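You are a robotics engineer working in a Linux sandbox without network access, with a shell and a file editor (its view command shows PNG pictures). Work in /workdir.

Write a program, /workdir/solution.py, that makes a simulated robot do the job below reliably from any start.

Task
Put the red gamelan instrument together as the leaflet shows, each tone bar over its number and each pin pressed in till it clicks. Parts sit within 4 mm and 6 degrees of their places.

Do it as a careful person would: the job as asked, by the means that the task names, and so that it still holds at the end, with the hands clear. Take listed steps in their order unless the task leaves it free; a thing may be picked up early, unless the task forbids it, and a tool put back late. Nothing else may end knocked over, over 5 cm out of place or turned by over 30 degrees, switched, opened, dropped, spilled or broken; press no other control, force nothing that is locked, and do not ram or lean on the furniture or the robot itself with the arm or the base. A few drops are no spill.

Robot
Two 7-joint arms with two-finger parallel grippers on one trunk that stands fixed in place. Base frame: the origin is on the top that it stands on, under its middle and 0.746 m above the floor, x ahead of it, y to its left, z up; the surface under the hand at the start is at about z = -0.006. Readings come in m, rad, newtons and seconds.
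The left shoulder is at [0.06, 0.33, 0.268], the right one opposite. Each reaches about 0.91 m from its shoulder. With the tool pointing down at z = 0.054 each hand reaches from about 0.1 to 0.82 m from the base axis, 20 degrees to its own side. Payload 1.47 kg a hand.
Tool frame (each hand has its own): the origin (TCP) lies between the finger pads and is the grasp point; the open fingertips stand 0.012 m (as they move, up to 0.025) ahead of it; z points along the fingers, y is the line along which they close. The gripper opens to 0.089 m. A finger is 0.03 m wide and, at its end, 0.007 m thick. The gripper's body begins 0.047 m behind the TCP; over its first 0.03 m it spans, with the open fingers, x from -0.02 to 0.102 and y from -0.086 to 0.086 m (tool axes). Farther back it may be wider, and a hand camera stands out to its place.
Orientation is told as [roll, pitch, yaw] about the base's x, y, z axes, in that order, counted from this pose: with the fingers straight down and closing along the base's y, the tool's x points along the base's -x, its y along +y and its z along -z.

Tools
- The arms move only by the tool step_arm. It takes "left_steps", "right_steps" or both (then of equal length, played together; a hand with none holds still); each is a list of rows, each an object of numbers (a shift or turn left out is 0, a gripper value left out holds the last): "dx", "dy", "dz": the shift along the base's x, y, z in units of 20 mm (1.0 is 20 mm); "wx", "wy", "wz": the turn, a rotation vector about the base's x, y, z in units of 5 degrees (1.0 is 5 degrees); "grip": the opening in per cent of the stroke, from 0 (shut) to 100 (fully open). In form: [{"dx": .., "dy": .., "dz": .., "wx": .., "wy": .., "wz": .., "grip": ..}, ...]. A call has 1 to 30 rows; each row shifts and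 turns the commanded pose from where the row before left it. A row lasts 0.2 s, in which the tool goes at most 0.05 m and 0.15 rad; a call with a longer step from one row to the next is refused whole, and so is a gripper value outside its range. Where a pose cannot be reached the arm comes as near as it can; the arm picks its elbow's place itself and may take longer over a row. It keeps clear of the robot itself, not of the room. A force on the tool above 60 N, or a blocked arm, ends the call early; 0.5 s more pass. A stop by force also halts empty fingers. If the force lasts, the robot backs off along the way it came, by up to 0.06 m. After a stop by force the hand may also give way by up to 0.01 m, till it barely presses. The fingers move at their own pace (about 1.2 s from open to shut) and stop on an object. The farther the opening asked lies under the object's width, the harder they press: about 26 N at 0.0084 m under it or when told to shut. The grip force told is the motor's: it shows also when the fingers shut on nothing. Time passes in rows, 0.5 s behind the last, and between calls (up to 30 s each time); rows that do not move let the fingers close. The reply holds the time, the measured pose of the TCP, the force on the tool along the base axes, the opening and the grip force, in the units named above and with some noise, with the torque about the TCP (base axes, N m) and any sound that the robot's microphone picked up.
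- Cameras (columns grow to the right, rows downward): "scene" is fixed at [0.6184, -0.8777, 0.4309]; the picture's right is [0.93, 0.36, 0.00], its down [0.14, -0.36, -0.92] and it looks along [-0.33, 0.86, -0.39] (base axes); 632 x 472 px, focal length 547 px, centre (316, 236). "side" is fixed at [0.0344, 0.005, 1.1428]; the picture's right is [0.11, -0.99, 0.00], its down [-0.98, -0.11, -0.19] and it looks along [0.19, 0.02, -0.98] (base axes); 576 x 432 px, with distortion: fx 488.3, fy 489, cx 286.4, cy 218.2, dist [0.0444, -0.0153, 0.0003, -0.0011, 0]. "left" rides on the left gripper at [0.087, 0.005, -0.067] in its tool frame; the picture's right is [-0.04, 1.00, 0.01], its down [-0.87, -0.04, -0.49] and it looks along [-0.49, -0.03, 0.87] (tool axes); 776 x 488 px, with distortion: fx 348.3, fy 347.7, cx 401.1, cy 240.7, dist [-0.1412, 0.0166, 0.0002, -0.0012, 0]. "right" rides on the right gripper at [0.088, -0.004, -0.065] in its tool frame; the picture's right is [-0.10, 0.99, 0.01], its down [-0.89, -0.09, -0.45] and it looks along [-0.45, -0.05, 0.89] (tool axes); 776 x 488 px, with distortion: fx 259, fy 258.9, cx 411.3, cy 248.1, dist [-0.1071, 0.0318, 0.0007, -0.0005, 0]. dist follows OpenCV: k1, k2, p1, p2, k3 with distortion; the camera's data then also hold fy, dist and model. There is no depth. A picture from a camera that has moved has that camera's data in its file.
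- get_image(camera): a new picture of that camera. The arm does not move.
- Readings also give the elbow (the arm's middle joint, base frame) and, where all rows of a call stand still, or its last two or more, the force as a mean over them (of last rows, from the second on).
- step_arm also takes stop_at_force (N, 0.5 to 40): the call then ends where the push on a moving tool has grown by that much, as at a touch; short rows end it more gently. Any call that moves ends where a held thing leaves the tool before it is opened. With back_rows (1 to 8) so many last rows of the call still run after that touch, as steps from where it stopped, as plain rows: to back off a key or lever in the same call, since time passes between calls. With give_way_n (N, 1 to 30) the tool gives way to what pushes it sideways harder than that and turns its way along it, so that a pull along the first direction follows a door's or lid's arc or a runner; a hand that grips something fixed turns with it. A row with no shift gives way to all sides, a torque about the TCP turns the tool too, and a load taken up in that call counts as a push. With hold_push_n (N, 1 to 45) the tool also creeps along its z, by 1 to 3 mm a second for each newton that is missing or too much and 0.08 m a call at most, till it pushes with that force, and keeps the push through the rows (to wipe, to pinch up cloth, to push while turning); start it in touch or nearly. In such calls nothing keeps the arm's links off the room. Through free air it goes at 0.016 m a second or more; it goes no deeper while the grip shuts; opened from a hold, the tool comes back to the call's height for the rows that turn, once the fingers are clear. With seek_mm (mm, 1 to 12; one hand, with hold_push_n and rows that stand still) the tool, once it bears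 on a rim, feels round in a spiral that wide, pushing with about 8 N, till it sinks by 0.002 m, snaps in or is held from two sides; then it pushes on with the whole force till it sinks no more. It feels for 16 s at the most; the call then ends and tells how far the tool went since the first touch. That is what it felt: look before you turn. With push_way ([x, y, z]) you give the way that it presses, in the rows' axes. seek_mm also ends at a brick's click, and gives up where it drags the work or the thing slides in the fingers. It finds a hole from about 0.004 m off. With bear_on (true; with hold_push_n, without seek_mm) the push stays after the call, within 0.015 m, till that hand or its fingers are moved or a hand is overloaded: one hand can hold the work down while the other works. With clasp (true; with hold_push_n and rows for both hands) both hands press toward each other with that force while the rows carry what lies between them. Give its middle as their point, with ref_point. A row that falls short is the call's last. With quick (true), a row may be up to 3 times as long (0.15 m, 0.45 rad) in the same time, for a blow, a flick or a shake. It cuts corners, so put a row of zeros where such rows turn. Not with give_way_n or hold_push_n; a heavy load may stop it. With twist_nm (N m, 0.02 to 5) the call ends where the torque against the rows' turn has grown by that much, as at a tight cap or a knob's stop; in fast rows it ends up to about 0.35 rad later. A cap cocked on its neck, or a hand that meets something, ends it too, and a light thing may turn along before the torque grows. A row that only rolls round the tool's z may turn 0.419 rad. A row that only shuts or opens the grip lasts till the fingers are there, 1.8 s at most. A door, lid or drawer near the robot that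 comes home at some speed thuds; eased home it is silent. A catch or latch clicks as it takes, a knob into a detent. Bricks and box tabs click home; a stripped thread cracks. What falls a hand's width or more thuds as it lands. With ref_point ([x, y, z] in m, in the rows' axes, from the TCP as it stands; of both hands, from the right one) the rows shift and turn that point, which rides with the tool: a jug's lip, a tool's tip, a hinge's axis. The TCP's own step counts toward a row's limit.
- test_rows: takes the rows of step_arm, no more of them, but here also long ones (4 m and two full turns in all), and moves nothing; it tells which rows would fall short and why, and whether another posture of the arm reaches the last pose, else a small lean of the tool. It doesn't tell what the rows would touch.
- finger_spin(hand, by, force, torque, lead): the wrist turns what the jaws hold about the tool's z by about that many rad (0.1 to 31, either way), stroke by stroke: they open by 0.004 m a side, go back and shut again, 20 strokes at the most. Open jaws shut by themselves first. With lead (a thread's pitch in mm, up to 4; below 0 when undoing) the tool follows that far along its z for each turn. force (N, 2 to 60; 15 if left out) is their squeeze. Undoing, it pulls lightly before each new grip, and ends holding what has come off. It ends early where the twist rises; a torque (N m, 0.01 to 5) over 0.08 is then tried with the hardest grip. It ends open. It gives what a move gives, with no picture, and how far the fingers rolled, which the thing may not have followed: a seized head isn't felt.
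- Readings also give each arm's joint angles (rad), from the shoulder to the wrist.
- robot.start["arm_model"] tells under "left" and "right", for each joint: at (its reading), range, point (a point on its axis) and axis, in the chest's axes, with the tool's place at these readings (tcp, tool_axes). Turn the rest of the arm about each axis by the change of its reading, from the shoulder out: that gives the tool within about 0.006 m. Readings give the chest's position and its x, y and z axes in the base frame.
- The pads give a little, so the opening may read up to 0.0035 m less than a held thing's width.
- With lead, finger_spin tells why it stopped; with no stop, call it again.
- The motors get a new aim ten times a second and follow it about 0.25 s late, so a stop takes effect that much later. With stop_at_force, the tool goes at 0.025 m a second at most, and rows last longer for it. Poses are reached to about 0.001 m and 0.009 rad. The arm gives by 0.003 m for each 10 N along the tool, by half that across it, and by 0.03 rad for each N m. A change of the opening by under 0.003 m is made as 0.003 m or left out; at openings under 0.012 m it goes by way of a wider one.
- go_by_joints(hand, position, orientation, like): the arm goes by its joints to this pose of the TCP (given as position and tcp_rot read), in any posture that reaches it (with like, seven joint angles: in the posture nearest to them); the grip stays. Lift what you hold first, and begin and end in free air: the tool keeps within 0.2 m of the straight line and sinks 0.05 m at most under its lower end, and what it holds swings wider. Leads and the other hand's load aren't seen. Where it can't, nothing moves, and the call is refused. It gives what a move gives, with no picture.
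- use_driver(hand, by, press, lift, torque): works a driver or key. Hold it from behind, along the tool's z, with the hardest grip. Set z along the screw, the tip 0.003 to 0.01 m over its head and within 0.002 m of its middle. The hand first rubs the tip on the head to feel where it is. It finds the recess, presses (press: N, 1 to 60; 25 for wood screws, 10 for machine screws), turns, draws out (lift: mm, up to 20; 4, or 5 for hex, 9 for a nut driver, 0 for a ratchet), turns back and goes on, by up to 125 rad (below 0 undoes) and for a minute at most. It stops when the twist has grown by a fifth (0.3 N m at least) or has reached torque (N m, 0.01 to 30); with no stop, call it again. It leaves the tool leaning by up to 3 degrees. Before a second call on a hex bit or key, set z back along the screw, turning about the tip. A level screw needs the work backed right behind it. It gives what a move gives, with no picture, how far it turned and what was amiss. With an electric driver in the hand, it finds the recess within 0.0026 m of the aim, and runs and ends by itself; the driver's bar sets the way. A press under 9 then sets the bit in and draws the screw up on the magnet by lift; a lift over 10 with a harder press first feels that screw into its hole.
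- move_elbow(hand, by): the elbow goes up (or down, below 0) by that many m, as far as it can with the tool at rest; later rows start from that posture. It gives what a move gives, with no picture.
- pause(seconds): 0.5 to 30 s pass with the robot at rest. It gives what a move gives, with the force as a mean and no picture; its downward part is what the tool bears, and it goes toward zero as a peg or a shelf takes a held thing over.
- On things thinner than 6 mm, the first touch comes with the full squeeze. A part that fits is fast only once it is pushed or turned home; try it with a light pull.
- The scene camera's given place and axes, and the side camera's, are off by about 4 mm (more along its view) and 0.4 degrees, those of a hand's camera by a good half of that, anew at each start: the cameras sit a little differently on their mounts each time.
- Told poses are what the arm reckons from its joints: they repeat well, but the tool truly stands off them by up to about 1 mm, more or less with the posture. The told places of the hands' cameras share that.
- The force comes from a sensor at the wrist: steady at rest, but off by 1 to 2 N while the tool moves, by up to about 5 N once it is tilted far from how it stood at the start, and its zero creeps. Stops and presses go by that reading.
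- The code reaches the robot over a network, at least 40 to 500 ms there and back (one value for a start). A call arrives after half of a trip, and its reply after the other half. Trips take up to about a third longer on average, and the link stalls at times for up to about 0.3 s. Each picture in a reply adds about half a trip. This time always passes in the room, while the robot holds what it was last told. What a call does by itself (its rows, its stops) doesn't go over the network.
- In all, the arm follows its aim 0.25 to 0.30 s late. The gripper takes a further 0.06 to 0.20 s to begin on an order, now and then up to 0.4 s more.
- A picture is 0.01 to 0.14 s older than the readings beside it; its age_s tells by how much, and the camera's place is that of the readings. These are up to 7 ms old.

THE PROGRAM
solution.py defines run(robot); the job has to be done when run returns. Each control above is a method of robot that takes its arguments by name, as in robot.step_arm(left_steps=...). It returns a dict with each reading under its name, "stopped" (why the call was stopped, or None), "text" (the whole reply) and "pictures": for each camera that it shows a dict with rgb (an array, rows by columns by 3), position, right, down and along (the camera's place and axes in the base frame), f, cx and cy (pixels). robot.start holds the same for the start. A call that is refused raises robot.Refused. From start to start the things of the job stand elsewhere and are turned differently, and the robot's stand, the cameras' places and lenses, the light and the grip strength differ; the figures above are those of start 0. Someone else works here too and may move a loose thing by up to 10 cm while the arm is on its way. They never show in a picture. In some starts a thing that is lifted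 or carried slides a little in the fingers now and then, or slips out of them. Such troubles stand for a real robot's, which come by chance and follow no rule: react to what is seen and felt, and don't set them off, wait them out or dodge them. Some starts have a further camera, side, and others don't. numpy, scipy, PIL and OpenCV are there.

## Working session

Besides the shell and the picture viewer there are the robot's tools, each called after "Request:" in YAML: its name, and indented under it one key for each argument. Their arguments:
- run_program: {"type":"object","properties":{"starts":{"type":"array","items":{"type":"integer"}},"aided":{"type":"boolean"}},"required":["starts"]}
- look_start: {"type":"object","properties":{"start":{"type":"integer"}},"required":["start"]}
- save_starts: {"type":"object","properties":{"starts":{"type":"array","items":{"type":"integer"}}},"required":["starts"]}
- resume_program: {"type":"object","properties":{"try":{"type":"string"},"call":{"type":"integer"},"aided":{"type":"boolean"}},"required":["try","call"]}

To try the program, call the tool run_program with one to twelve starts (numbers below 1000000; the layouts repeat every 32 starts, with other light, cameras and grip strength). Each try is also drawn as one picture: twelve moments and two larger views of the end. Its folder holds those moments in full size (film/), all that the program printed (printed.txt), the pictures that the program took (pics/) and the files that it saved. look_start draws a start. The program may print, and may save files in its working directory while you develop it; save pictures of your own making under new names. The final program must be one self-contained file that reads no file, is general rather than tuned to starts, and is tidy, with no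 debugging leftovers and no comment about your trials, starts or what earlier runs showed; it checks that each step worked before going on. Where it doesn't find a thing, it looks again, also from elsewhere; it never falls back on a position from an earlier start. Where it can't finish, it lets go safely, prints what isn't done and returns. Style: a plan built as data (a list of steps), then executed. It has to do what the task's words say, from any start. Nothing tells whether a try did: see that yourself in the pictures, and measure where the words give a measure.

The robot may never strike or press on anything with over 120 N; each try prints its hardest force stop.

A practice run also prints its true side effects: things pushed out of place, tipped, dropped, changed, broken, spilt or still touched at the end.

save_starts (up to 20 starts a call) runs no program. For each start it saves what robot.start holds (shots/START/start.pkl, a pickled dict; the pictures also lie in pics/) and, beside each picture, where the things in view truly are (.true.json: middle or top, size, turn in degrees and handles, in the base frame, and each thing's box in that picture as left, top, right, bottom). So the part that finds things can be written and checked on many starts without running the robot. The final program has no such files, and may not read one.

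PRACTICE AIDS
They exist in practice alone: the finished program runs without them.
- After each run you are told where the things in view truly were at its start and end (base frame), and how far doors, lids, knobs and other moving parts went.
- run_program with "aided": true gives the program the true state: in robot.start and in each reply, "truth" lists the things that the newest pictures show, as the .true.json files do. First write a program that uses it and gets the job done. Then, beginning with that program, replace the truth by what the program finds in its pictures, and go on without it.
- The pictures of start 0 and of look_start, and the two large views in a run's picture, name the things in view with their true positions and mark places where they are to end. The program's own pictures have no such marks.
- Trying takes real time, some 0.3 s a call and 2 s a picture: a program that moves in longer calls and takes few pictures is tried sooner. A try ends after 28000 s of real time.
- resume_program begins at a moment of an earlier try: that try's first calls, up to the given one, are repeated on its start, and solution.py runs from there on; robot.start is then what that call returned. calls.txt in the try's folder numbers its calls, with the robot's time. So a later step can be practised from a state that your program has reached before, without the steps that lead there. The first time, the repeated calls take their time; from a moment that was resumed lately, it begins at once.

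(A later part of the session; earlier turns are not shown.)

```bash
cd /workdir && cat src/20_view.py src/25_shape.py src/30_trough.py
```

```text
# --------------------------------------------------------------------------
# Pictures, and fitting shapes to them
# --------------------------------------------------------------------------

RED, GREEN, BLUE = np.eye(3)


def pick(image, pixels):
    """The image's values at the pixels, interpolated."""
    flat = pixels.reshape(-1, 2).astype(np.float32)
    padded = np.resize(flat, (len(flat) // 512 + 1, 512, 2))
    values = cv2.remap(image, padded, None, cv2.INTER_LINEAR, borderMode=cv2.BORDER_REPLICATE)
    return values.reshape((-1,) + image.shape[2:])[:len(flat)].reshape(pixels.shape[:-1] + image.shape[2:])


class View:
    """A picture with its camera, and how far it sees before a known solid or ball is in the way."""

    def __init__(self, camera, picture, solids, balls):
        self.camera = camera
        self.rgb = cv2.GaussianBlur(picture["rgb"].astype(np.float32), (0, 0), 0.6)
        self.log = np.log(self.rgb + 12)
        self.size = np.array(self.rgb.shape[1::-1])
        self.frame = pose(axes(picture["along"], picture["right"]), picture["position"])
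        self.focal = np.array([picture["f"], picture.get("fy", picture["f"])])
        self.centre = np.array([picture["cx"], picture["cy"]])
        self.lens = picture.get("dist", np.zeros(5))
        r2 = np.arange(0, 6, 0.02)
        self.rim = r2[np.cumprod(1 + 3 * self.lens[0] * r2 + 5 * self.lens[1] * r2 ** 2 > 0.25) > 0][-1]
        self.fan = self.rays(np.stack(np.meshgrid(*(np.arange(1.5, n + 4, 4) for n in self.size)), -1))
        along = self.fan @ (balls[:, :3] - self.eye).T
        chord = along ** 2 - norm(balls[:, :3] - self.eye) ** 2 + balls[:, 3] ** 2
        self.depth = np.where((chord > 0) & (along > 0), along - np.sqrt(np.abs(chord)), FAR).min(-1)
        self.block(solids)

    def correct(self, fix, gains):
        self.frame, self.fan = self.frame @ fix, self.fan @ (self.frame @ fix @ inv(self.frame))[:3, :3].T
        self.log = np.log(self.rgb * np.float32(gains) + 12)

    def block(self, solids):
        for solid in solids:
            self.depth = np.minimum(self.depth, solid.hit(self.eye, self.fan))

    @property
    def eye(self):
        return self.frame[:3, 3]

    def bend(self, xy):
        k1, k2, p1, p2, k3 = self.lens
        x, y = xy[..., 0], xy[..., 1]
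        r2 = x * x + y * y
        gain = 1 + r2 * (k1 + r2 * (k2 + r2 * k3)) + 2 * (p1 * y + p2 * x)
        return np.stack([x * gain + p2 * r2, y * gain + p1 * r2], -1)

    def project(self, points):
        local = (points - self.eye) @ self.frame[:3, :3]
        xy = local[..., :2] / np.maximum(local[..., 2:], 1e-4)
        inside = (xy * xy).sum(-1, keepdims=True) < self.rim
        return np.where(inside, self.bend(xy * inside) * self.focal + self.centre, -1e3)

    def rays(self, pixels):
        xy = want = (np.asarray(pixels) - self.centre) / self.focal
        for _ in range(20):
            xy = np.clip(xy + want - self.bend(xy), -2.5, 2.5)
        return unit(xy @ self.frame[:3, :2].T + self.frame[:3, 2])

    def at_height(self, pixels, z):
        rays = self.rays(pixels)
        return self.eye + rays * ((z - self.eye[2]) / np.minimum(rays[..., 2], -1e-3))[..., None]

    def sees(self, points, pixels=None):
        pixels = self.project(points) if pixels is None else pixels
        within = np.clip(pixels, 4, self.size - 5)
        cells = within.astype(int) // 4
        return (within == pixels).all(-1) & (norm(points - self.eye) < self.depth[cells[..., 1], cells[..., 0]] + 0.008)

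    def colour(self, points):
        return pick(self.log, self.project(points))


def outline(corners, step, closed=True):
    """Short segments (n, 2, 3) along a polygon in the plane z = 0; its inside lies to their left."""
    corners = np.c_[np.asarray(corners, float), np.zeros(len(corners))]
    segments = []
    for a, b in zip(corners, np.roll(corners, -1, 0)[:len(corners) - (not closed)]):
        points = np.linspace(a, b, max(round(norm(b - a) / step), 1) + 1)
        segments.append(np.stack([points[:-1], points[1:]], 1))
    return np.concatenate(segments)


def rectangle(half_x, half_y, step):
    return outline([(-half_x, -half_y), (half_x, -half_y), (half_x, half_y), (-half_x, half_y)], step)


def circle(radius, count):
    return outline(radius / np.cos(np.pi / count) * heading(around(count))[:, :2], 1.0)


def find_edges(view, segments, tints, reach):
    """For each segment: the nearest clear edge within reach (pixels), its normal and a weight.

    A segment's tint is the mix of colours that is higher inside.
    """
    ends = view.project(segments)
    normal = unit(ends[:, 1] - ends[:, 0])[:, ::-1] * [-1, 1]
    steps = np.arange(-reach - 1.5, reach + 1.6, 0.5)
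    profile = np.sqrt(pick(view.rgb, ends.mean(1)[:, None] + steps[:, None] * normal[:, None]) + 20)
    change = profile[:, :-4] - profile[:, 4:]
    agrees = (unit(change / profile[:, 2:-2]) * unit(tints)[:, None]).sum(-1)
    strength = norm(change) * np.clip(0.15 + agrees, 0, 0.7)
    before, at, after = strength[:, :-2], strength[:, 1:-1], strength[:, 2:]
    peaks = at * (at >= before) * (at > after)
    best = np.arange(len(at)), np.argmax(peaks * np.exp(-0.7 * (steps[3:-3] / reach) ** 2), 1)
    offset = steps[3:-3][best[1]] + 0.25 * (after - before)[best] / np.maximum((2 * at - before - after)[best], 1e-6)
    weight = np.clip(peaks[best] - 0.2, 0, 1) * view.sees(segments.mean(1))
    return ends.mean(1) + (offset * (weight > 0))[:, None] * normal, normal, weight


def fit_edges(views, model, tints, spread, reaches):
    """Fits model(params, view), which gives segments, to the pictures' edges.

    The params start at zero and are expected within spread. Returns them, and the share of the
    segments in sight that lie on an edge.
    """
    spread = np.asarray(spread, float)
    params = np.zeros(len(spread))
    for reach in reaches:
        misses, slopes, weights = [], [], []
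        for view in views:
            edges, normal, weight = find_edges(view, model(params, view), tints, reach)
            trials = [params, *(params + np.diag(1e-3 * spread))]
            pixels = view.project(np.array([model(trial, view).mean(1) for trial in trials]))
            miss = ((edges - pixels) * normal).sum(-1)
            misses.append(miss[0])
            slopes.append((miss[0] - miss[1:]).T * 1e3)
            weights.append(weight * (np.abs(miss[0] - miss[1:]).max(0) < 0.5))
        miss, slope, weight = (np.concatenate(v) for v in (misses, slopes, weights))
        step = np.zeros(len(spread))
        for width in np.geomspace(reach, 0.2 * reach + 0.1, 6):
            weighted = slope.T * weight / (1 + ((miss - slope @ step) / width) ** 2) ** 2
            step = np.linalg.solve(weighted @ slope + np.eye(len(step)), weighted @ miss - params / spread)
        params = params + step * spread
    in_sight = sum(view.sees(model(params, view).mean(1)).sum() for view in views)
    return params, np.sum((weight > 0.1) & (np.abs(miss - slope @ step) < 1)) / max(in_sight, 8)


class Paint:
    """A surface colour: the mix (tint) in which it stands out, and its bounds.

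    The bounds are those of a third of the log brightness, log red/green and log green/blue.
    """
    MEASURES = np.array([[1 / 9, 1, 0], [1 / 9, -1, 1], [1 / 9, 0, -1]])

    def __init__(self, tint, low=(-FAR,) * 3, high=(FAR,) * 3):
        self.tint, self.low, self.high = np.array(tint), np.array(low), np.array(high)

    def suits(self, colours):
        measures = colours @ self.MEASURES
        return np.clip(1 - np.maximum(self.low - measures, measures - self.high).max(-1) / 0.15, 0, 1)


class Shape:
    """How a thing looks: outlines in its xy plane, drawn out along z or, if round, spun about y.

    Each piece is (segments, paint, depth, half, wall): how far the paint reaches inward, half the
    piece's thickness, and whether it is a wall rather than a mark on the two faces. Pieces of the
    sunk paint may be hidden in a hole while the thing stands upright.
    """

    def __init__(self, pieces, scale=1.0, is_round=False, lenience=0.05, sunk=None):
        self.is_round, self.lenience = is_round, lenience
        self.sunk = np.array([piece[1] is sunk for piece in pieces])
        self.segments = scale * np.concatenate([piece[0] for piece in pieces])
        paints, depth, self.wall = (np.array([p[k] for p in pieces for _ in p[0]]) for k in (1, 2, 4))
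        half = np.concatenate([np.broadcast_to(p[3], p[0].shape[:2]) for p in pieces])
        self.paint = Paint(*zip(*((p.tint, p.low, p.high) for p in paints)))
        self.depth, self.half = scale * depth, scale * half
        self.middles, self.lengths = self.segments.mean(1), norm(self.segments[:, 1] - self.segments[:, 0])
        self.normals = np.cross(self.segments[:, 1] - self.segments[:, 0], EZ)
        joined = norm(self.segments[:, 0] - np.roll(self.segments[:, 1], 1, 0)) < 1e-6
        self.joins = np.arange(len(joined))[:, None] - np.c_[joined, 0 * joined]
        self.centre = (self.middles.min(0) + self.middles.max(0)) / 2
        self.radius = norm(self.middles - self.centre).max()
        self.members = np.repeat(np.eye(len(pieces)), [len(piece[0]) for piece in pieces], 0)
        self.members /= self.members.sum(0)

    def edges(self, frames, eye):
        """The segments that show from the eye."""
        if self.is_round:
            spun = axes(frames[..., :3, 1], eye - frames[..., :3, 3])[..., [1, 2, 0]]
            frames = pose(spun, frames[..., :3, 3])
        eye = (eye - frames[..., None, :3, 3]) @ frames[..., :3, :3]
        front = np.where(eye[..., 2] >= 0, 1, -1)
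        wall_shows = self.wall & (((eye - self.middles) * self.normals).sum(-1) > 0)
        z = self.half * np.where(wall_shows, -front, front)[..., self.joins]
        local = self.segments + z[..., None] * EZ
        local = np.where(front[..., None, None] > 0, local, local[..., ::-1, :])
        return carry(frames, local.reshape(local.shape[:-3] + (-1, 3))).reshape(local.shape)

    def match(self, views, frames, width):
        """How well the pictures show the thing at each pose, up to 1; every piece has to show."""
        total, count = np.zeros(frames.shape[:-2] + (1,)), 0.15
        for view in views:
            segments = self.edges(frames, view.eye)
            ends = view.project(segments)
            middle, along = (ends[..., 0, :] + ends[..., 1, :]) / 2, ends[..., 1, :] - ends[..., 0, :]
            zoom = view.focal[0] / norm(frames[..., None, None, :3, 3] - view.eye)
            outward = unit(along)[..., ::-1] * [-1, 1] * zoom
            inside = pick(view.log, middle - outward * np.minimum(width, self.depth)[:, None])
            contrast = ((inside - pick(view.log, middle + outward * width)) * self.paint.tint).sum(-1)
            shows = np.maximum(np.tanh(contrast), -0.2) * self.paint.suits(inside)
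            seen = view.sees(segments[..., 0, :], middle) * norm(along) / (zoom[..., 0] * self.lengths)
            total, count = total + (shows * seen) @ self.members, count + seen @ self.members
        credit = 0.4 * self.sunk * (frames[..., 2, 1:2] > 0.8)
        return np.exp(np.log(np.maximum(total / count, credit) + self.lenience).mean(-1)) - self.lenience

    def climb(self, views, frames, widths, freedom=np.ones(6)):
        """Moves each pose to where it matches best, in random steps along the room's axes."""
        random = np.random.default_rng(0)
        for width in widths:
            twists = random.normal(size=(40, 6)) * freedom * np.repeat([0.6 * width, width / self.radius], 3)
            twists *= random.random((40, 6)) < np.linspace(0, 0.7, 40)[:, None] ** 0.5
            pivots = pose(at=carry(frames, self.centre))[:, None]
            trials = pivots @ nudge(twists) @ inv(pivots) @ frames[:, None]
            scores = self.match(views, trials, width)
            frames = trials[np.arange(len(frames)), scores.argmax(1)]
        return frames, scores.max(1)

    def fit(self, views, frame, spread, reaches=(4, 3, 2, 2)):
        """The pose near frame that fits the pictures' edges, and the share of edges that it meets."""
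        twist, share = fit_edges(views, lambda t, view: self.edges(frame @ nudge(t), view.eye), self.paint.tint, spread, reaches)
        return frame @ nudge(twist), share


def best_views(views, points, count):
    """The views that show the points most fully, nearly and steeply."""
    ways = [view.eye - points.mean(0) for view in views]
    merits = [view.sees(points).mean() ** 3 * unit(way)[2] ** 2 / norm(way) for view, way in zip(views, ways)]
    return [views[k] for k in np.argsort(merits)[::-1][:count] if merits[k] > 0.2 * max(merits)]


def top_few(frames, scores, count):
    return frames[np.argsort(-scores)[:count]]


# --------------------------------------------------------------------------
# The things' shapes at scale 1. The trough's frame lies in the middle of its
# top: x runs from place 1 to place 7, y from the sockets to the posts.
# --------------------------------------------------------------------------

TROUGH_HALF, TROUGH_HEIGHT, MORTISE_X, PIN_ENGAGED = (0.245, 0.075), 0.0555, 0.222, 0.018
BAR_X = (np.arange(7) - 3) * 0.058
BAR_HOLE_Y = np.linspace(0.054, 0.033, 7)


def trough_shape():
    pits = [rectangle(0.1997, 0.0138, 0.02)]
    pits += [rectangle(0.009, 0.0141, 0.005) + [x, 0, 0] for x in (-MORTISE_X, MORTISE_X)]
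    pits += [rectangle(0.0027, 0.0027, 0.003) + [x, -y, 0] for x, y in zip(BAR_X, BAR_HOLE_Y)]
    rope = rectangle(0.196, 0.0031, 0.018) + [0, 0, 0.0037]
    ropes = [rope + side * (0.0335 - 0.0604 * rope[..., :1]) * EY for side in (1, -1)]
    return Shape([(rectangle(*TROUGH_HALF, 0.015), Paint(2 * RED), 0.02, 0, False),
                  (np.concatenate(pits), Paint(-2 * RED), 0.003, 0, False),
                  (np.concatenate(ropes), Paint(2 * GREEN), 0.003, 0, False)])


TROUGH = trough_shape()
TROUGH_TOP = Shape([(rectangle(*TROUGH_HALF, 0.04), Paint(RED - GREEN), 0.015, 0, False),
                    (rectangle(*TROUGH_HALF, 0.04), Paint(RED), 0.015, 0, False)])
LEAFLET = Shape([(rectangle(0.21, 0.151, 0.03) + 0.151 * EY, Paint(RED + 0.5 * BLUE), 0.008, 0, False)])
LEAFLET_SLOPE = 60 * DEGREE
PAPER = np.array([0.043, 0.017, -0.06])
TABLE_HALF = (0.425, 0.65)
TABLE = Shape([(rectangle(*TABLE_HALF, 0.04), Paint((-3, 1.5, 1.5)), 0.03, 0, False)])


def trough_boxes():
    """The trough's body, its front shelf, the two cradles and the posts."""
    return ([box((-0.245, 0.245), (-0.075, 0.075), (-0.07, 0)), box((-0.085, 0.085), (-0.127, 0), (-0.07, -0.042))]
            + [box((x - 0.005, x + 0.005), (-0.121, -0.095), (-0.07, -0.014)) for x in (-0.035, 0.035)]
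            + [box((-0.003, 0.003), (-0.003, 0.003), (0, 0.023)) + [x, y, 0] for x, y in zip(BAR_X, BAR_HOLE_Y)])
```

```bash
cd /workdir && cat src/40_kinds.py src/50_room.py
```

```text
# --------------------------------------------------------------------------
# The kinds of parts: how they look, lie and are held. Each has its length along y.
# --------------------------------------------------------------------------

UPRIGHT, HALF_TURN = turn(EX, np.pi / 2), pose(turn(EZ, np.pi))
FIT, PASS, SHIFT = range(3)
GRASP = np.dtype([("use", int), ("tool", float, (4, 4)), ("width", float), ("cost", float)])
BLACK = Paint((-0.5, -1.2, -1.1), (0, -0.33, -0.12), (1.25, 0.15, 0.25))
STEEL = Paint((1.5, -0.5, 1.5), (1.25, -0.28, -0.1), (FAR, 0.12, 0.22))
GOLD = Paint((1.2, 1.8, -1.0), (1.25, -0.15, 0.2), (FAR, 0.48, FAR))
HOLE = Paint((-1.0, -1.0, 0.5))
JADE = Paint((-1.8, 6.0, -4.2), (0, -FAR, 0.22), (FAR, -0.3, FAR))
CURL = Paint((3.0, 0, 0), (1.25, -0.45, 0.25), (FAR, 0.15, FAR))
WOOD = Paint((2.0, 0, -1.2), (1.15, -0.05, 0.33), (FAR, 0.4, FAR))
BROWN = Paint((3.0, -3.8, 0), (1.05, 0.27, 0.2), (1.65, 0.75, FAR))


def spun_points(profile, step):
    """Points on the body that the half profile (radius, y) sweeps about y."""
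    rim = np.unique(outline(profile, step, closed=False).reshape(-1, 3), axis=0)
    return carry(pose(turn(EY, around(8))), rim).reshape(-1, 3)


def drawn_points(segments, half, layers):
    """Points on the body that is the outline drawn out along z."""
    rim = segments[:, 0]
    face = np.concatenate([rim, rim.mean(0) + 0.66 * (rim - rim.mean(0)), rim.mean(0) + 0.33 * (rim - rim.mean(0))])
    return np.concatenate([face + z * EZ for z in np.linspace(-half, half, layers)])


def both_sides(profile, step, paint, depth, bulge):
    """The two pieces of a round shape that a half profile gives; seen aslant, its ends bulge."""
    right = outline(profile, step, closed=False)
    return [(side, paint, depth, bulge * np.sqrt(np.max(side[..., 0] ** 2) - side[..., 0] ** 2), True)
            for side in (right, right[::-1, ::-1] * [-1, 1, 1])]


def spots(view, paint, size, z, wanted):
    """Where, at height z, the picture shows spots of that paint and size; the clearest first."""
    sigma = max(0.35 * size * view.focal[0] / (view.eye[2] - z), 1.0)
    value = view.log @ paint.tint.astype(np.float32)
    response = cv2.GaussianBlur(value, (0, 0), 0.6 * sigma) - cv2.GaussianBlur(value, (0, 0), 1.6 * sigma)
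    response = cv2.GaussianBlur(np.clip(response, 0, 0.8) * paint.suits(view.log), (0, 0), 0.6 * sigma)
    peaks = (response == ndimage.maximum_filter(response, int(2 * sigma + 4))) & (response > 0.06)
    points = view.at_height(np.argwhere(peaks)[:, ::-1], z)
    keep = wanted(points) & view.sees(points)
    return top_few(points[keep], response[peaks][keep], 40)


class Part:
    """A part as it was last seen."""

    def __init__(self, kind, frame, score=1.0, views=()):
        self.kind, self.frame, self.score, self.views = kind, frame, score, views

    @property
    def points(self):
        return carry(self.frame, self.kind.points)

    @property
    def corners(self):
        return carry(self.frame, box(*zip(self.kind.points.min(0), self.kind.points.max(0))))

    @property
    def centre(self):
        return carry(self.frame, self.kind.shape.centre)


def clearest(parts):
    return max(parts, key=lambda part: part.score)


class Kind:
    """What all kinds share: a clue leads to poses, which are tried against several views.

    A clue is (paint, size, poses about the spot); heights are those that a spot may have.
    A grasp is of use to FIT the part, to PASS it to the other hand, or just to SHIFT it.
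    """
    view_count, heart, spins, shift_cost = 4, np.zeros(3), pose()[None], 12

    def __init__(self, scale):
        self.scale, self.family = scale, [self]

    def pinches(self, use, y, depth, x=(0,), roll=(0,), yaw=(0,), tilt=(0,), slide=(0,), toll=0):
        """Grasps that come from +z and close along x, but for these mm and degrees; first values are best."""
        lists = y, depth, x, roll, yaw, tilt, slide
        y, depth, x, roll, yaw, tilt, slide = values = np.array(combos(*lists), float)
        cost = toll + np.array([0.03, 0.25, 0.03, 0, 0.003, 0.005, 0.06]) @ np.abs(values - values[:, :1])
        rot = turn(EY, roll * DEGREE) @ turn(EZ, yaw * DEGREE) @ turn(EX, tilt * DEGREE) @ axes(-EZ, EY)
        tips = pose(rot, np.c_[x, y, 0 * x] * MM * self.scale) @ pose(at=np.c_[slide, 0 * x, depth] * MM * self.scale)
        tips = np.concatenate([tips, tips @ HALF_TURN])
        local = carry(inv(tips), self.points)
        between_pads = (np.abs(local[..., 0]) < FINGER_HALF + 0.0015) & (local[..., 2] < 0.002)
        low, high = local[..., 1].min(1, where=between_pads, initial=FAR), local[..., 1].max(1, where=between_pads, initial=-FAR)
        grasps = np.zeros(len(tips), GRASP)
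        grasps["use"], grasps["cost"], grasps["width"] = use, np.tile(cost, 2), np.clip(high - low, 0, STROKE)
        grasps["tool"] = tips @ pose(at=np.c_[0 * low, (low + high) / 2, -tip_reach(grasps["width"])])
        return grasps[(high > low) & (high - low < STROKE - 0.01)]

    def guesses(self, views, table_z, wanted):
        """For each spot, the poses that suit its own picture best, at each height that it may have."""
        heights = table_z + self.scale * np.array(self.heights)
        for view, (paint, size, rests) in itertools.product(views, self.clues):
            for spot in spots(view, paint, size, heights[0], wanted):
                frames = shifted(rests, spot)
                scores = self.rough.match([view], frames, self.slack)
                if scores.max() > 0.6 * self.enough:
                    ways = (heights - heights[0])[:, None] * (view.eye - spot) / (view.eye - spot)[2]
                    yield shifted(top_few(frames, scores, 4)[:, None], ways).reshape(-1, 4, 4)

    def find(self, views, table_z, wanted, tries, others=(), again=()):
        """The parts in the wanted region, besides those others; some may have been found again already."""
        leads, found, kept = [], [*others, *again], list(others)
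        for frames in self.guesses(views, table_z, wanted):
            near = best_views(views, carry(frames[0], self.shape.middles), self.view_count)
            above = carry(frames, self.shape.middles)[..., 2].min(1) > table_z - 0.005
            scores = self.rough.match(near, frames, self.slack) * above
            leads.append((scores.max(), top_few(frames, scores, 3), near))
        for _, frames, near in sorted(leads, key=lambda lead: -lead[0]):
            rivals = [part.score for part in found if near and self.same(frames[0], part.frame, near)]
            if near and len(found) < tries + len(others) + len(again) and len(rivals) < 2 and max(rivals, default=0) < 0.65:
                found.append(self.polish(near, frames))
        found = [part.kind.settle(part, table_z) for part in found[len(others):] if part.score > self.enough]
        for part in sorted(found, key=lambda part: -part.score):
            rests = -0.005 < part.points[:, 2].min() - table_z < 0.09
            if rests and not any(self.same(part.frame, other.frame, part.views) for other in kept):
                kept.append(part)
        return kept[len(others):]

    def settle(self, part, table_z):
        """The part laid level and, if it is about that low, on the table, provided that its pictures agree."""
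        upward = np.abs(part.frame[2, :3]) == np.abs(part.frame[2, :3]).max()
        up = part.frame[:3, :3] @ (upward * np.sign(part.frame[2, :3]))
        frame = pose(turn(unit(np.cross(up, EZ)), np.arccos(min(up[2], 1))), part.centre) @ shifted(part.frame, -part.centre)
        gap = carry(frame, self.points)[:, 2].min() - table_z
        lies = abs(gap) < 0.007
        spread = np.r_[np.where(upward & lies, 1e-5, 0.003), np.where(upward, 0.1, 1e-5)]
        frame, _ = self.shape.fit(part.views, shifted(frame, -gap * lies * EZ), spread)
        score = self.shape.match(part.views, frame, 0.002)
        return Part(self, frame, max(score, part.score), part.views) if score > part.score - (0.1 if lies else 0.02) else part

    def polish(self, views, frames):
        frames, scores = self.shape.climb(views, frames, np.geomspace(1.2 * self.slack, 0.002, 7))
        frame, _ = self.shape.fit(views, frames[scores.argmax()], [0.003] * 3 + [0.1] * 3, (3, 2, 2))
        if self.shape.is_round:
            frame = pose(axes(frame[:3, 1], EZ + 1e-6)[:, [1, 2, 0]], frame[:3, 3])
        return Part(self, frame, self.shape.match(views, frame, 0.002), views)

    def same(self, a, b, views):
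        """Whether the two poses cover each other in so many views that they are one thing."""
        a, b = carry(a, self.heart), carry(b, self.heart)
        return np.mean([norm(np.cross(a - b, unit(a - view.eye))) < self.apart for view in views]) > 0.4


class Bar(Kind):
    """The frame lies in the middle; the number reads with +y as its top."""
    heights = (0.025, 0.004, 0.045, 0.063)
    slack, enough, apart = 0.004, 0.35, 0.025
    NUMBERS = [[(-5, 7), (1, 11), (1, -10), (-5, -10), (7, -10)],
               [(-6, 7), (-2, 10.5), (3, 10), (6, 6), (4, 1), (-4, -6), (-6, -10), (7, -10)],
               [(-6, 7), (-1, 10.5), (5, 8), (5, 3), (-1, 0.5), (6, -3), (6, -7), (0, -10), (-6, -7)],
               [(8, -5), (-8, -5), (3, 11), (3.5, -11)],
               [(6, 10.5), (-4, 10.5), (-5, 1), (1, 3), (6, 0), (6, -6), (0, -10), (-6, -7)],
               [(5, 8), (0, 10.5), (-5, 6), (-6, -3), (-2, -10), (4, -9), (6, -4), (3, 2), (-5, 0)],
               [(-7, 10.5), (6, 10.5), (0, -1), (-2, -11)]]

    def __init__(self, scale, index, family):
        self.name, self.scale, self.family = f"tone bar {index + 1}", scale, family
        self.hole_y, half = scale * BAR_HOLE_Y[index], BAR_HOLE_Y[index] + 0.026
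        side, end = (outline(line, 0.013, closed=False) for line in ([(0.019, -half), (0.019, half)], [(-0.019, -half), (0.019, -half)]))
        pieces = [(side, GOLD, 0.008, 0.004, False), (end, GOLD, 0.008, 0.004, False),
                  (circle(0.004, 6) - BAR_HOLE_Y[index] * EY, HOLE, 0.004, 0.004, False)]
        pieces += [(segments * [-1, -1, 1], *rest) for segments, *rest in pieces]
        self.shape, self.rough = Shape(pieces, scale), Shape(pieces[:4], scale)
        self.points = scale * drawn_points(rectangle(0.019, half, 0.004), 0.004, 2)
        self.clues = [(HOLE, 0.008, pose(turn(EZ, around(72))) @ pose(at=self.hole_y * EY))]
        self.number = scale * (outline(np.array(self.NUMBERS[index]) * MM, MM, closed=False).mean(1) + 0.004 * EZ)
        self.grasps = np.concatenate(
            [self.pinches(use, y=(0, -11, 11, -22, 22, -33, 33, -44, 44), depth=(4.5, 3)) for use in (FIT, SHIFT)]
            + [self.pinches(use, y=side * np.array([10, 0, 20, -10]), depth=(depth, depth - 1.5), tilt=[side * tilt], toll=4)
               for use in (FIT, SHIFT) for side in (1, -1) for tilt, depth in ((15, 0.5), (28, -3), (40, -6.5))]
            + [self.pinches(SHIFT, y=(-42, 42), depth=[6], roll=(-15, 15, -25, 25), tilt=(0, -15, 15, -30, 30), toll=6)])

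    def polish(self, views, frames):
        """Tells the bars apart by their length, counted from the hole that gave the clue."""
        frame = top_few(*self.rough.climb(views, frames, [self.slack] * 3), 1)[0]
        trials = [(bar, frame @ pose(at=(bar.hole_y - self.hole_y) * EY)) for bar in self.family]
        trials.sort(key=lambda trial: -trial[0].shape.match(views, trial[1], self.slack))
        part = clearest([Kind.polish(bar, views, frame[None]) for bar, frame in trials[:3]])
        part.frame = max((part.frame, part.frame @ HALF_TURN), key=lambda f: part.kind.ink(views, f))
        return part

    def ink(self, views, frame):
        """How much ink lies along the strokes of the number."""
        strokes = carry(frame, self.number)
        return -sum(view.colour(strokes)[:, :2].mean() for view in views if view.sees(frame[:3, 3]))


class Pin(Kind):
    """The frame lies in the middle of the head; the shaft points along -y."""
    name = "pin"
    heights = (0.0075, 0.016, 0.026, 0.036, 0.046, 0.075)
    slack, enough, apart = 0.003, 0.35, 0.009
    spins, shift_cost = pose(turn(EY, around(24))), 4
    HEAD = np.array([(2.5, -8), (7.5, -8), (7.5, 4), (4.5, 8), (0, 8)]) * MM
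    SHAFT = np.array([(0.6, -42), (2.5, -37), (2.5, -8)]) * MM

    def __init__(self, scale):
        super().__init__(scale)
        self.shape = self.rough = Shape(both_sides(self.HEAD[:3], 0.004, BLACK, 0.005, 1) + both_sides(self.HEAD[2:], 0.006, BLACK, 0.005, 0.85)
                           + both_sides(self.SHAFT, 0.006, STEEL, 0.0025, 0), scale, True, 0.3, STEEL)
        self.points = scale * spun_points(np.concatenate([self.SHAFT, self.HEAD[1:]]), 0.003)
        lying = pose(turn(EZ, around(48)))
        leaning = pose(np.concatenate([turn(EZ, around(16)) @ turn(EX, 0.6), turn(EZ, around(12)) @ turn(EX, 1.1), [UPRIGHT]]))
        self.clues = [(BLACK, 0.015, np.concatenate([lying, leaning])),
                      (STEEL, 0.005, np.concatenate([lying @ pose(at=y * EY) for y in np.arange(0.012, 0.04, 0.005)]))]
        slides = 0, -5, 5, -10, 10, -13, 13, -17, 17
        self.grasps = np.concatenate([
            self.pinches(FIT, y=[0], depth=[5.5], roll=range(0, 180, 15), tilt=[-90]),
            self.pinches(PASS, y=(-28, -33, -39, -44), depth=(6.5, 4.5, 3), roll=(0, -10, 10, -20, 20, -30, 30), tilt=(0, -12, 12, 25)),
            self.pinches(SHIFT, y=[-2], depth=(6, 4, 2.5), roll=(0, -14, 14), tilt=(0, -15, 15, -30, 30, -42, 42, -60), slide=slides),
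            self.pinches(SHIFT, y=[-8], depth=(6, 4, 2.5), roll=(0, -14, 14, -26, 26), yaw=(20, -20, 45, -45), slide=slides, toll=0.3),
            self.pinches(SHIFT, y=[-17], depth=(6, 4, 2.5), roll=(0, -14, 14, -26, 26, -38, 38), yaw=(90, 75, 105), slide=slides[:7], toll=1)])


class Scroll(Kind):
    """The frame lies in the middle of the shoulder; the tenon points along -y, the head leans to -x."""
    name = "scroll"
    heights, view_count, heart = (0.035, 0.021, 0.05, 0.065), 6, np.array([-0.01, 0.034, 0])
    slack, enough, apart = 0.006, 0.33, 0.03
    BODY = np.array([(15.5, 0), (15.5, 19), (7, 34), (5.5, 40), (4.5, 56), (0, 63), (-9, 70.5), (-15, 71.5),
                     (-25, 69.5), (-30, 67), (-36, 56), (-38, 47), (-33, 28), (-20, 13), (-15.5, 0)]) * MM
    TENON = np.array([(-8.8, -1), (-8.8, -18), (-6.8, -22), (6.8, -22), (8.8, -18), (8.8, -1)]) * MM

    def __init__(self, scale):
        super().__init__(scale)
        angle = np.linspace(1, 11.35 ** 1.6, 18) ** (1 / 1.6)
        curl = (2.55 + angle[:, None] * 5 / np.pi) * heading(angle)[:, :2] + (-17.6, 50.6)
        line = outline(np.concatenate([curl, [(0, 5)]]) * MM, 0.009, closed=False)
        edge = 0.0009 * unit(np.cross(line[:, 1] - line[:, 0], EZ))[:, None]
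        self.shape = self.rough = Shape([(outline(self.BODY, 0.009, closed=False), JADE, 0.008, 0.02, True),
                            (outline(self.TENON, 0.006), WOOD, 0.006, 0.0137, True),
                            (np.concatenate([line + edge, (line - edge)[:, ::-1]]), CURL, 0.0009, 0.02, False)], scale, False, 1, WOOD)
        self.points = scale * np.concatenate([drawn_points(outline(self.BODY, 0.004), 0.02, 9),
                                              drawn_points(outline(self.TENON, 0.004), 0.0137, 6)])
        tips = np.concatenate([turn(EX, np.array([0, np.pi])), [UPRIGHT], turn(EY, np.array([1, -1]) * np.pi / 2)])
        rests = pose((turn(EZ, around(24))[:, None] @ tips).reshape(-1, 3, 3))
        self.clues = [(JADE, 0.05, rests @ pose(at=-self.heart))]
        self.grasps = np.concatenate([
            self.pinches(FIT, x=[-12], y=[55], depth=(12, 7), roll=[90], tilt=(-90, -70, -110)),
            self.pinches(PASS, y=(-20, -24), depth=(12, 7), roll=(0, 90, 180, 270)),
            self.pinches(SHIFT, x=[-15], y=(48, 56), depth=(8, 0), roll=(0, 180, 20, 160, 200, 340),
                         yaw=(0, -30, 30, -60, 60), tilt=(0, -20, 20, -38, 38)),
            self.pinches(SHIFT, x=[-12], y=(38, 50), depth=(4, -4), roll=[90], tilt=range(-180, 180, 20))])

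    def polish(self, views, frames):
        """A scroll may lean any way, and looks much alike when turned round: all turns are tried, twice."""
        turns = np.concatenate([self.clues[0][2], pose(Rotation.random(500, 0).as_matrix()) @ pose(at=-self.heart)])
        hits = [super().polish(views, frames)]
        for _ in range(2):
            if 0.7 * self.enough < clearest(hits).score < 0.7:
                frames = shifted(turns, carry(clearest(hits).frame, self.heart))
                frames = top_few(frames, self.shape.match(views, frames, self.slack), 16)
                frames = top_few(*self.shape.climb(views, frames, [self.slack] * 4), 3)
                hits += [Kind.polish(self, views, frame[None]) for frame in frames]
        return clearest(hits)


class Mallet(Kind):
    """The frame lies in the middle; the head is at +y."""
    name = "mallet"
    heights = (0.022, 0.017, 0.028, 0.036)
    slack, enough, apart, spins = 0.005, 0.4, 0.05, pose(turn(EY, around(36)))
    HANDLE = np.array([(0, -90), (6.5, -89), (6.5, 65)]) * MM
    HEAD = np.array([(6.5, 65), (12, 65), (17.5, 73), (17.5, 82), (12, 90), (0, 90)]) * MM

    def __init__(self, scale):
        super().__init__(scale)
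        self.shape = self.rough = Shape(both_sides(self.HANDLE, 0.014, BROWN, 0.005, 1)
                           + both_sides(self.HEAD, 0.007, WOOD, 0.008, 0.75), scale, True)
        self.points = scale * spun_points(np.concatenate([self.HANDLE, self.HEAD[1:]]), 0.004)
        self.clues = [(WOOD, 0.028, pose(turn(EZ, around(90))) @ pose(at=-0.0775 * scale * EY))]
        self.grasps = np.concatenate([self.pinches(FIT, y=(14, 8, 2), depth=(7, 5), roll=(0, -10, 10, -20, 20)),
                                      self.pinches(SHIFT, y=(30, 44, 0, -25), depth=(6, 4), roll=(0, -20, 20, -35, 35),
                                                   tilt=(0, -20, 20, -35, 35))])


# --------------------------------------------------------------------------
# The room
# --------------------------------------------------------------------------

LEVEL = np.array([1, 1, 0, 0, 0, 1])
WIDE = (30, 20, 14, 10, 6, 3)


def level_poses(xs, ys, z, degrees):
    x, y, yaw = combos(xs, ys, degrees)
    return pose(turn(EZ, yaw * DEGREE), np.c_[x, y, np.full_like(x, z)])


def locate(shape, views, frames, width):
    """The best of these poses of a large thing, slid on the level to where it matches."""
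    frames = top_few(frames, shape.match(views[:3], frames, width), 5)
    frames, scores = shape.climb(views, frames, np.geomspace(width, 0.006, 12), LEVEL)
    if scores.max() < 0.25:
        raise Setback("the table, the trough or the leaflet is not in sight")
    return frames[scores.argmax()]


def trace(shape, views, frame, spread, reaches):
    """The frame, shifted, turned on the level and scaled to fit the edges; and their share."""
    def moved(params):
        return pose(turn(EZ, params[3]) @ frame[:3, :3] * (1 + params[4]), frame[:3, 3] + params[:3])

    params, share = fit_edges(views, lambda params, _: carry(moved(params), shape.segments), shape.paint.tint, spread, reaches)
    return moved(params), share


class Room:
    """The furniture, and the trough with what is fitted to it. Till they are measured, narrow bounds hold."""

    def __init__(self):
        self.trough, self.table, self.page, self.scale, self.table_z = None, None, None, 1.0, 0.0
        self.space = Solid(box((-0.7, 0.64), (-0.8, 0.52), (-1, 2)))
        self.leaflet = Solid(np.concatenate([box((0.46, 1), (-1, 1), [0]), box((0.62, 1), (-1, 1), [0.29])]))
        self.camera_fixes, self.fitted = {}, {}

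    @property
    def ceiling(self):
        """Nothing on the table but the leaflet reaches this high."""
        return self.table_z + 0.135 * self.scale

    @property
    def seated(self):
        return [Part(step.kind, self.place(step.seat)) for step in self.fitted.values()]

    @property
    def fixtures(self):
        return [self.leaflet] + [Solid(carry(self.trough, self.scale * corners)) for corners in trough_boxes()]

    @property
    def screens(self):
        """The solids that hide things from the cameras, once these are calibrated."""
        tops = [Solid(np.concatenate([part.corners, part.corners + 0.003 * EZ])) for part in self.seated]
        return self.fixtures[:2] + tops if self.camera_fixes else []

    def gap(self, balls):
        return (np.minimum(-self.space.distance(balls[..., :3]), self.leaflet.distance(balls[..., :3])) - balls[..., 3]).min(-1)

    def on_table(self, points, margin=0.0):
        return (np.abs(carry(inv(self.table), points)[..., :2]) < np.array(TABLE_HALF) - margin).all(-1)

    def find_trough(self, views):
        frames = level_poses(np.arange(0.2, 0.46, 0.025), np.arange(-0.33, 0.34, 0.03), 0.05, np.arange(-122, -57, 8))
        rough = locate(TROUGH_TOP, views, frames, 0.025)
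        scales, x, z = combos(np.arange(0.88, 1.13, 0.02), np.arange(-0.028, 0.029, 0.004), (-0.007, 0, 0.007))
        frames = rough @ pose(at=np.c_[x, 0 * x, z])
        best = TROUGH.match(views, frames @ pose(scales[:, None, None] * np.eye(3)), 0.005).argmax()
        self.trough, self.scale = frames[best], scales[best]
        self.fit_trough(views)

    def fit_trough(self, views):
        """Fits the trough's place and size together with how each hand camera truly sits."""
        def model(params, view):
            fix = nudge(params[5:].reshape(2, 6)[HANDS.index(view.camera)])
            trough = self.trough @ pose(turn(EZ, params[3]) * (self.scale + params[4]), params[:3])
            return carry(view.frame @ inv(view.frame @ fix) @ trough, TROUGH.segments)

        spread = np.r_[0.01, 0.01, 0.01, 0.03, 0.03, np.tile([0.002, 0.002, 0.003, 0.005, 0.005, 0.005], 2)]
        params, share = fit_edges([v for v in views if v.camera in HANDS], model, TROUGH.paint.tint, spread, (8, 6, 4, 3, 2, 2))
        if share < 0.6:
            raise Setback("the trough does not show clearly")
        self.trough, self.scale = self.trough @ pose(turn(EZ, params[3]), params[:3]), self.scale + params[4]
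        self.table_z = self.trough[2, 3] - TROUGH_HEIGHT * self.scale
        return nudge(params[5:].reshape(2, 6))

    def calibrate(self, views):
        """Finds each hand camera's true seat and, from the leaflet's white, its colour cast."""
        paper = carry(self.page, box(np.linspace(-0.19, 0.19, 20), np.linspace(0.01, 0.21, 10), [0.003]))
        for hand, fix in zip(HANDS, self.fit_trough(views)):
            own = [view for view in views if view.camera == hand]
            whites = np.concatenate([view.colour(paper[view.sees(paper)]) for view in own] + [np.ones((1, 3))])
            self.camera_fixes[hand] = fix, np.exp(PAPER - np.median(whites - whites.mean(1, keepdims=True), 0))
            for view in own:
                view.correct(*self.camera_fixes[hand])

    def find_furniture(self, views):
        """The table, whose far edge and left end have walls near them, and the leaflet on its easel."""
        near = np.arange(-0.09, 0.1, 0.03)
        frames = level_poses(self.trough[0, 3] + near, self.trough[1, 3] + near, self.table_z, np.arange(-12, 13, 3))
        self.table, _ = trace(TABLE, views, locate(TABLE, views, frames, 0.04), (0.03, 0.03, 1e-5, 0.02, 1e-5), WIDE)
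        self.space = Solid(carry(self.table, box((-1.1, TABLE_HALF[0] - 0.005), (-0.95, TABLE_HALF[1] + 0.08), (-1, 2))))
        feet = level_poses(np.arange(-0.2, 0.21, 0.02), np.arange(0.15, 0.36, 0.012), -0.05 * self.scale, np.arange(-16, 17, 4))
        frames = np.concatenate([self.trough @ feet @ pose(size * turn(EX, LEAFLET_SLOPE)) for size in (0.98, 1.06)])
        self.page, _ = trace(LEAFLET, views, locate(LEAFLET, views, frames, 0.025), (0.01, 0.01, 0.002, 0.02, 0.05), WIDE)
        face = carry(self.page, LEAFLET.segments[:, 0])
        back = face - 0.02 * unit(self.page[:3, 2] * [1, 1, 0])
        self.leaflet = Solid(np.concatenate([face, back, face - 0.02 * self.page[:3, 1], back * [1, 1, 0] - 0.02 * EZ]))

    def place(self, frame):
        """A pose that is told in the trough's frame at scale 1, in the room."""
        return self.trough @ pose(frame[:3, :3], self.scale * frame[:3, 3])

    def follow_trough(self, views, reach=0.0):
        """Takes the trough to be where these views show it: about where it was, or within reach of that."""
        size, height = pose(self.scale * np.eye(3)), self.table_z + TROUGH_HEIGHT * self.scale
        frame = shifted(self.trough, (height - self.trough[2, 3]) * EZ) @ size
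        if reach:
            near = np.arange(-reach, reach, 0.02)
            frame = locate(TROUGH_TOP, views, frame @ level_poses(near, near, 0, range(-30, 31, 6)), 0.02)
            frame, _ = trace(TROUGH, views, frame, (0.01, 0.01, 1e-5, 0.03, 1e-5), WIDE[2:])
        seen, share = trace(TROUGH, views, frame, (0.002, 0.002, 0.001, 0.005, 1e-5), (8, 5, 3, 2))
        if share < 0.4:
            raise Setback("the trough is not where it was")
        self.trough = seen @ inv(size)


def clutter_heights(views, cells, table_z, levels):
    """How high wood or brass may stand on each cell: up to where some view looks past it."""
    points = cells[..., None, :] + (table_z + levels)[:, None] * EZ
    blocked = np.ones(points.shape[:-1], bool)
    for view in views:
        unsure = points[blocked]
        blocked[blocked] = ~view.sees(unsure) | (view.colour(unsure) @ (RED - (GREEN + BLUE) / 2) > 0.12)
        blocked = np.logical_and.accumulate(blocked, -1)
    return np.append(-FAR, levels + 0.003)[blocked.sum(-1)]


class Clutter:
    """The wooden stands and blocks round a part, as a field of distances. A bar lies above its rack."""
    CELL, HALF, TOP = 0.0025, 0.12, 0.1

    def __init__(self, room, part, fresh_views, old_views):
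        self.origin = np.append(part.centre[:2] - self.HALF, room.table_z)
        steps, levels = np.arange(0, 2 * self.HALF, self.CELL), np.arange(0.006, 0.062, 0.004)
        cells = box(steps + self.origin[0], steps + self.origin[1], [0]).reshape(len(steps), len(steps), 3)
        fresh, old = (clutter_heights(views, cells, room.table_z, levels) for views in (fresh_views, old_views))
        heights = np.minimum(fresh, np.maximum(old, 0.032))
        own = KDTree(part.points[:, :2]).query(cells[..., :2], distance_upper_bound=0.004)[0] < FAR
        trough = np.any([solid.distance(cells) < 0.003 for solid in room.fixtures[:2]], 0)
        heights[own | trough | isinstance(part.kind, Bar)] = -FAR
        full = heights[..., None] > np.arange(0, self.TOP, self.CELL)
        full[0, 0, 0] = True
        outside, inside = ndimage.distance_transform_edt(~full), ndimage.distance_transform_edt(full)
        self.field = self.CELL * np.where(full, 0.5 - inside, outside - 0.5)

    def distance(self, points):
        return ndimage.map_coordinates(self.field, np.moveaxis((points - self.origin) / self.CELL, -1, 0), order=1, cval=FAR)
```

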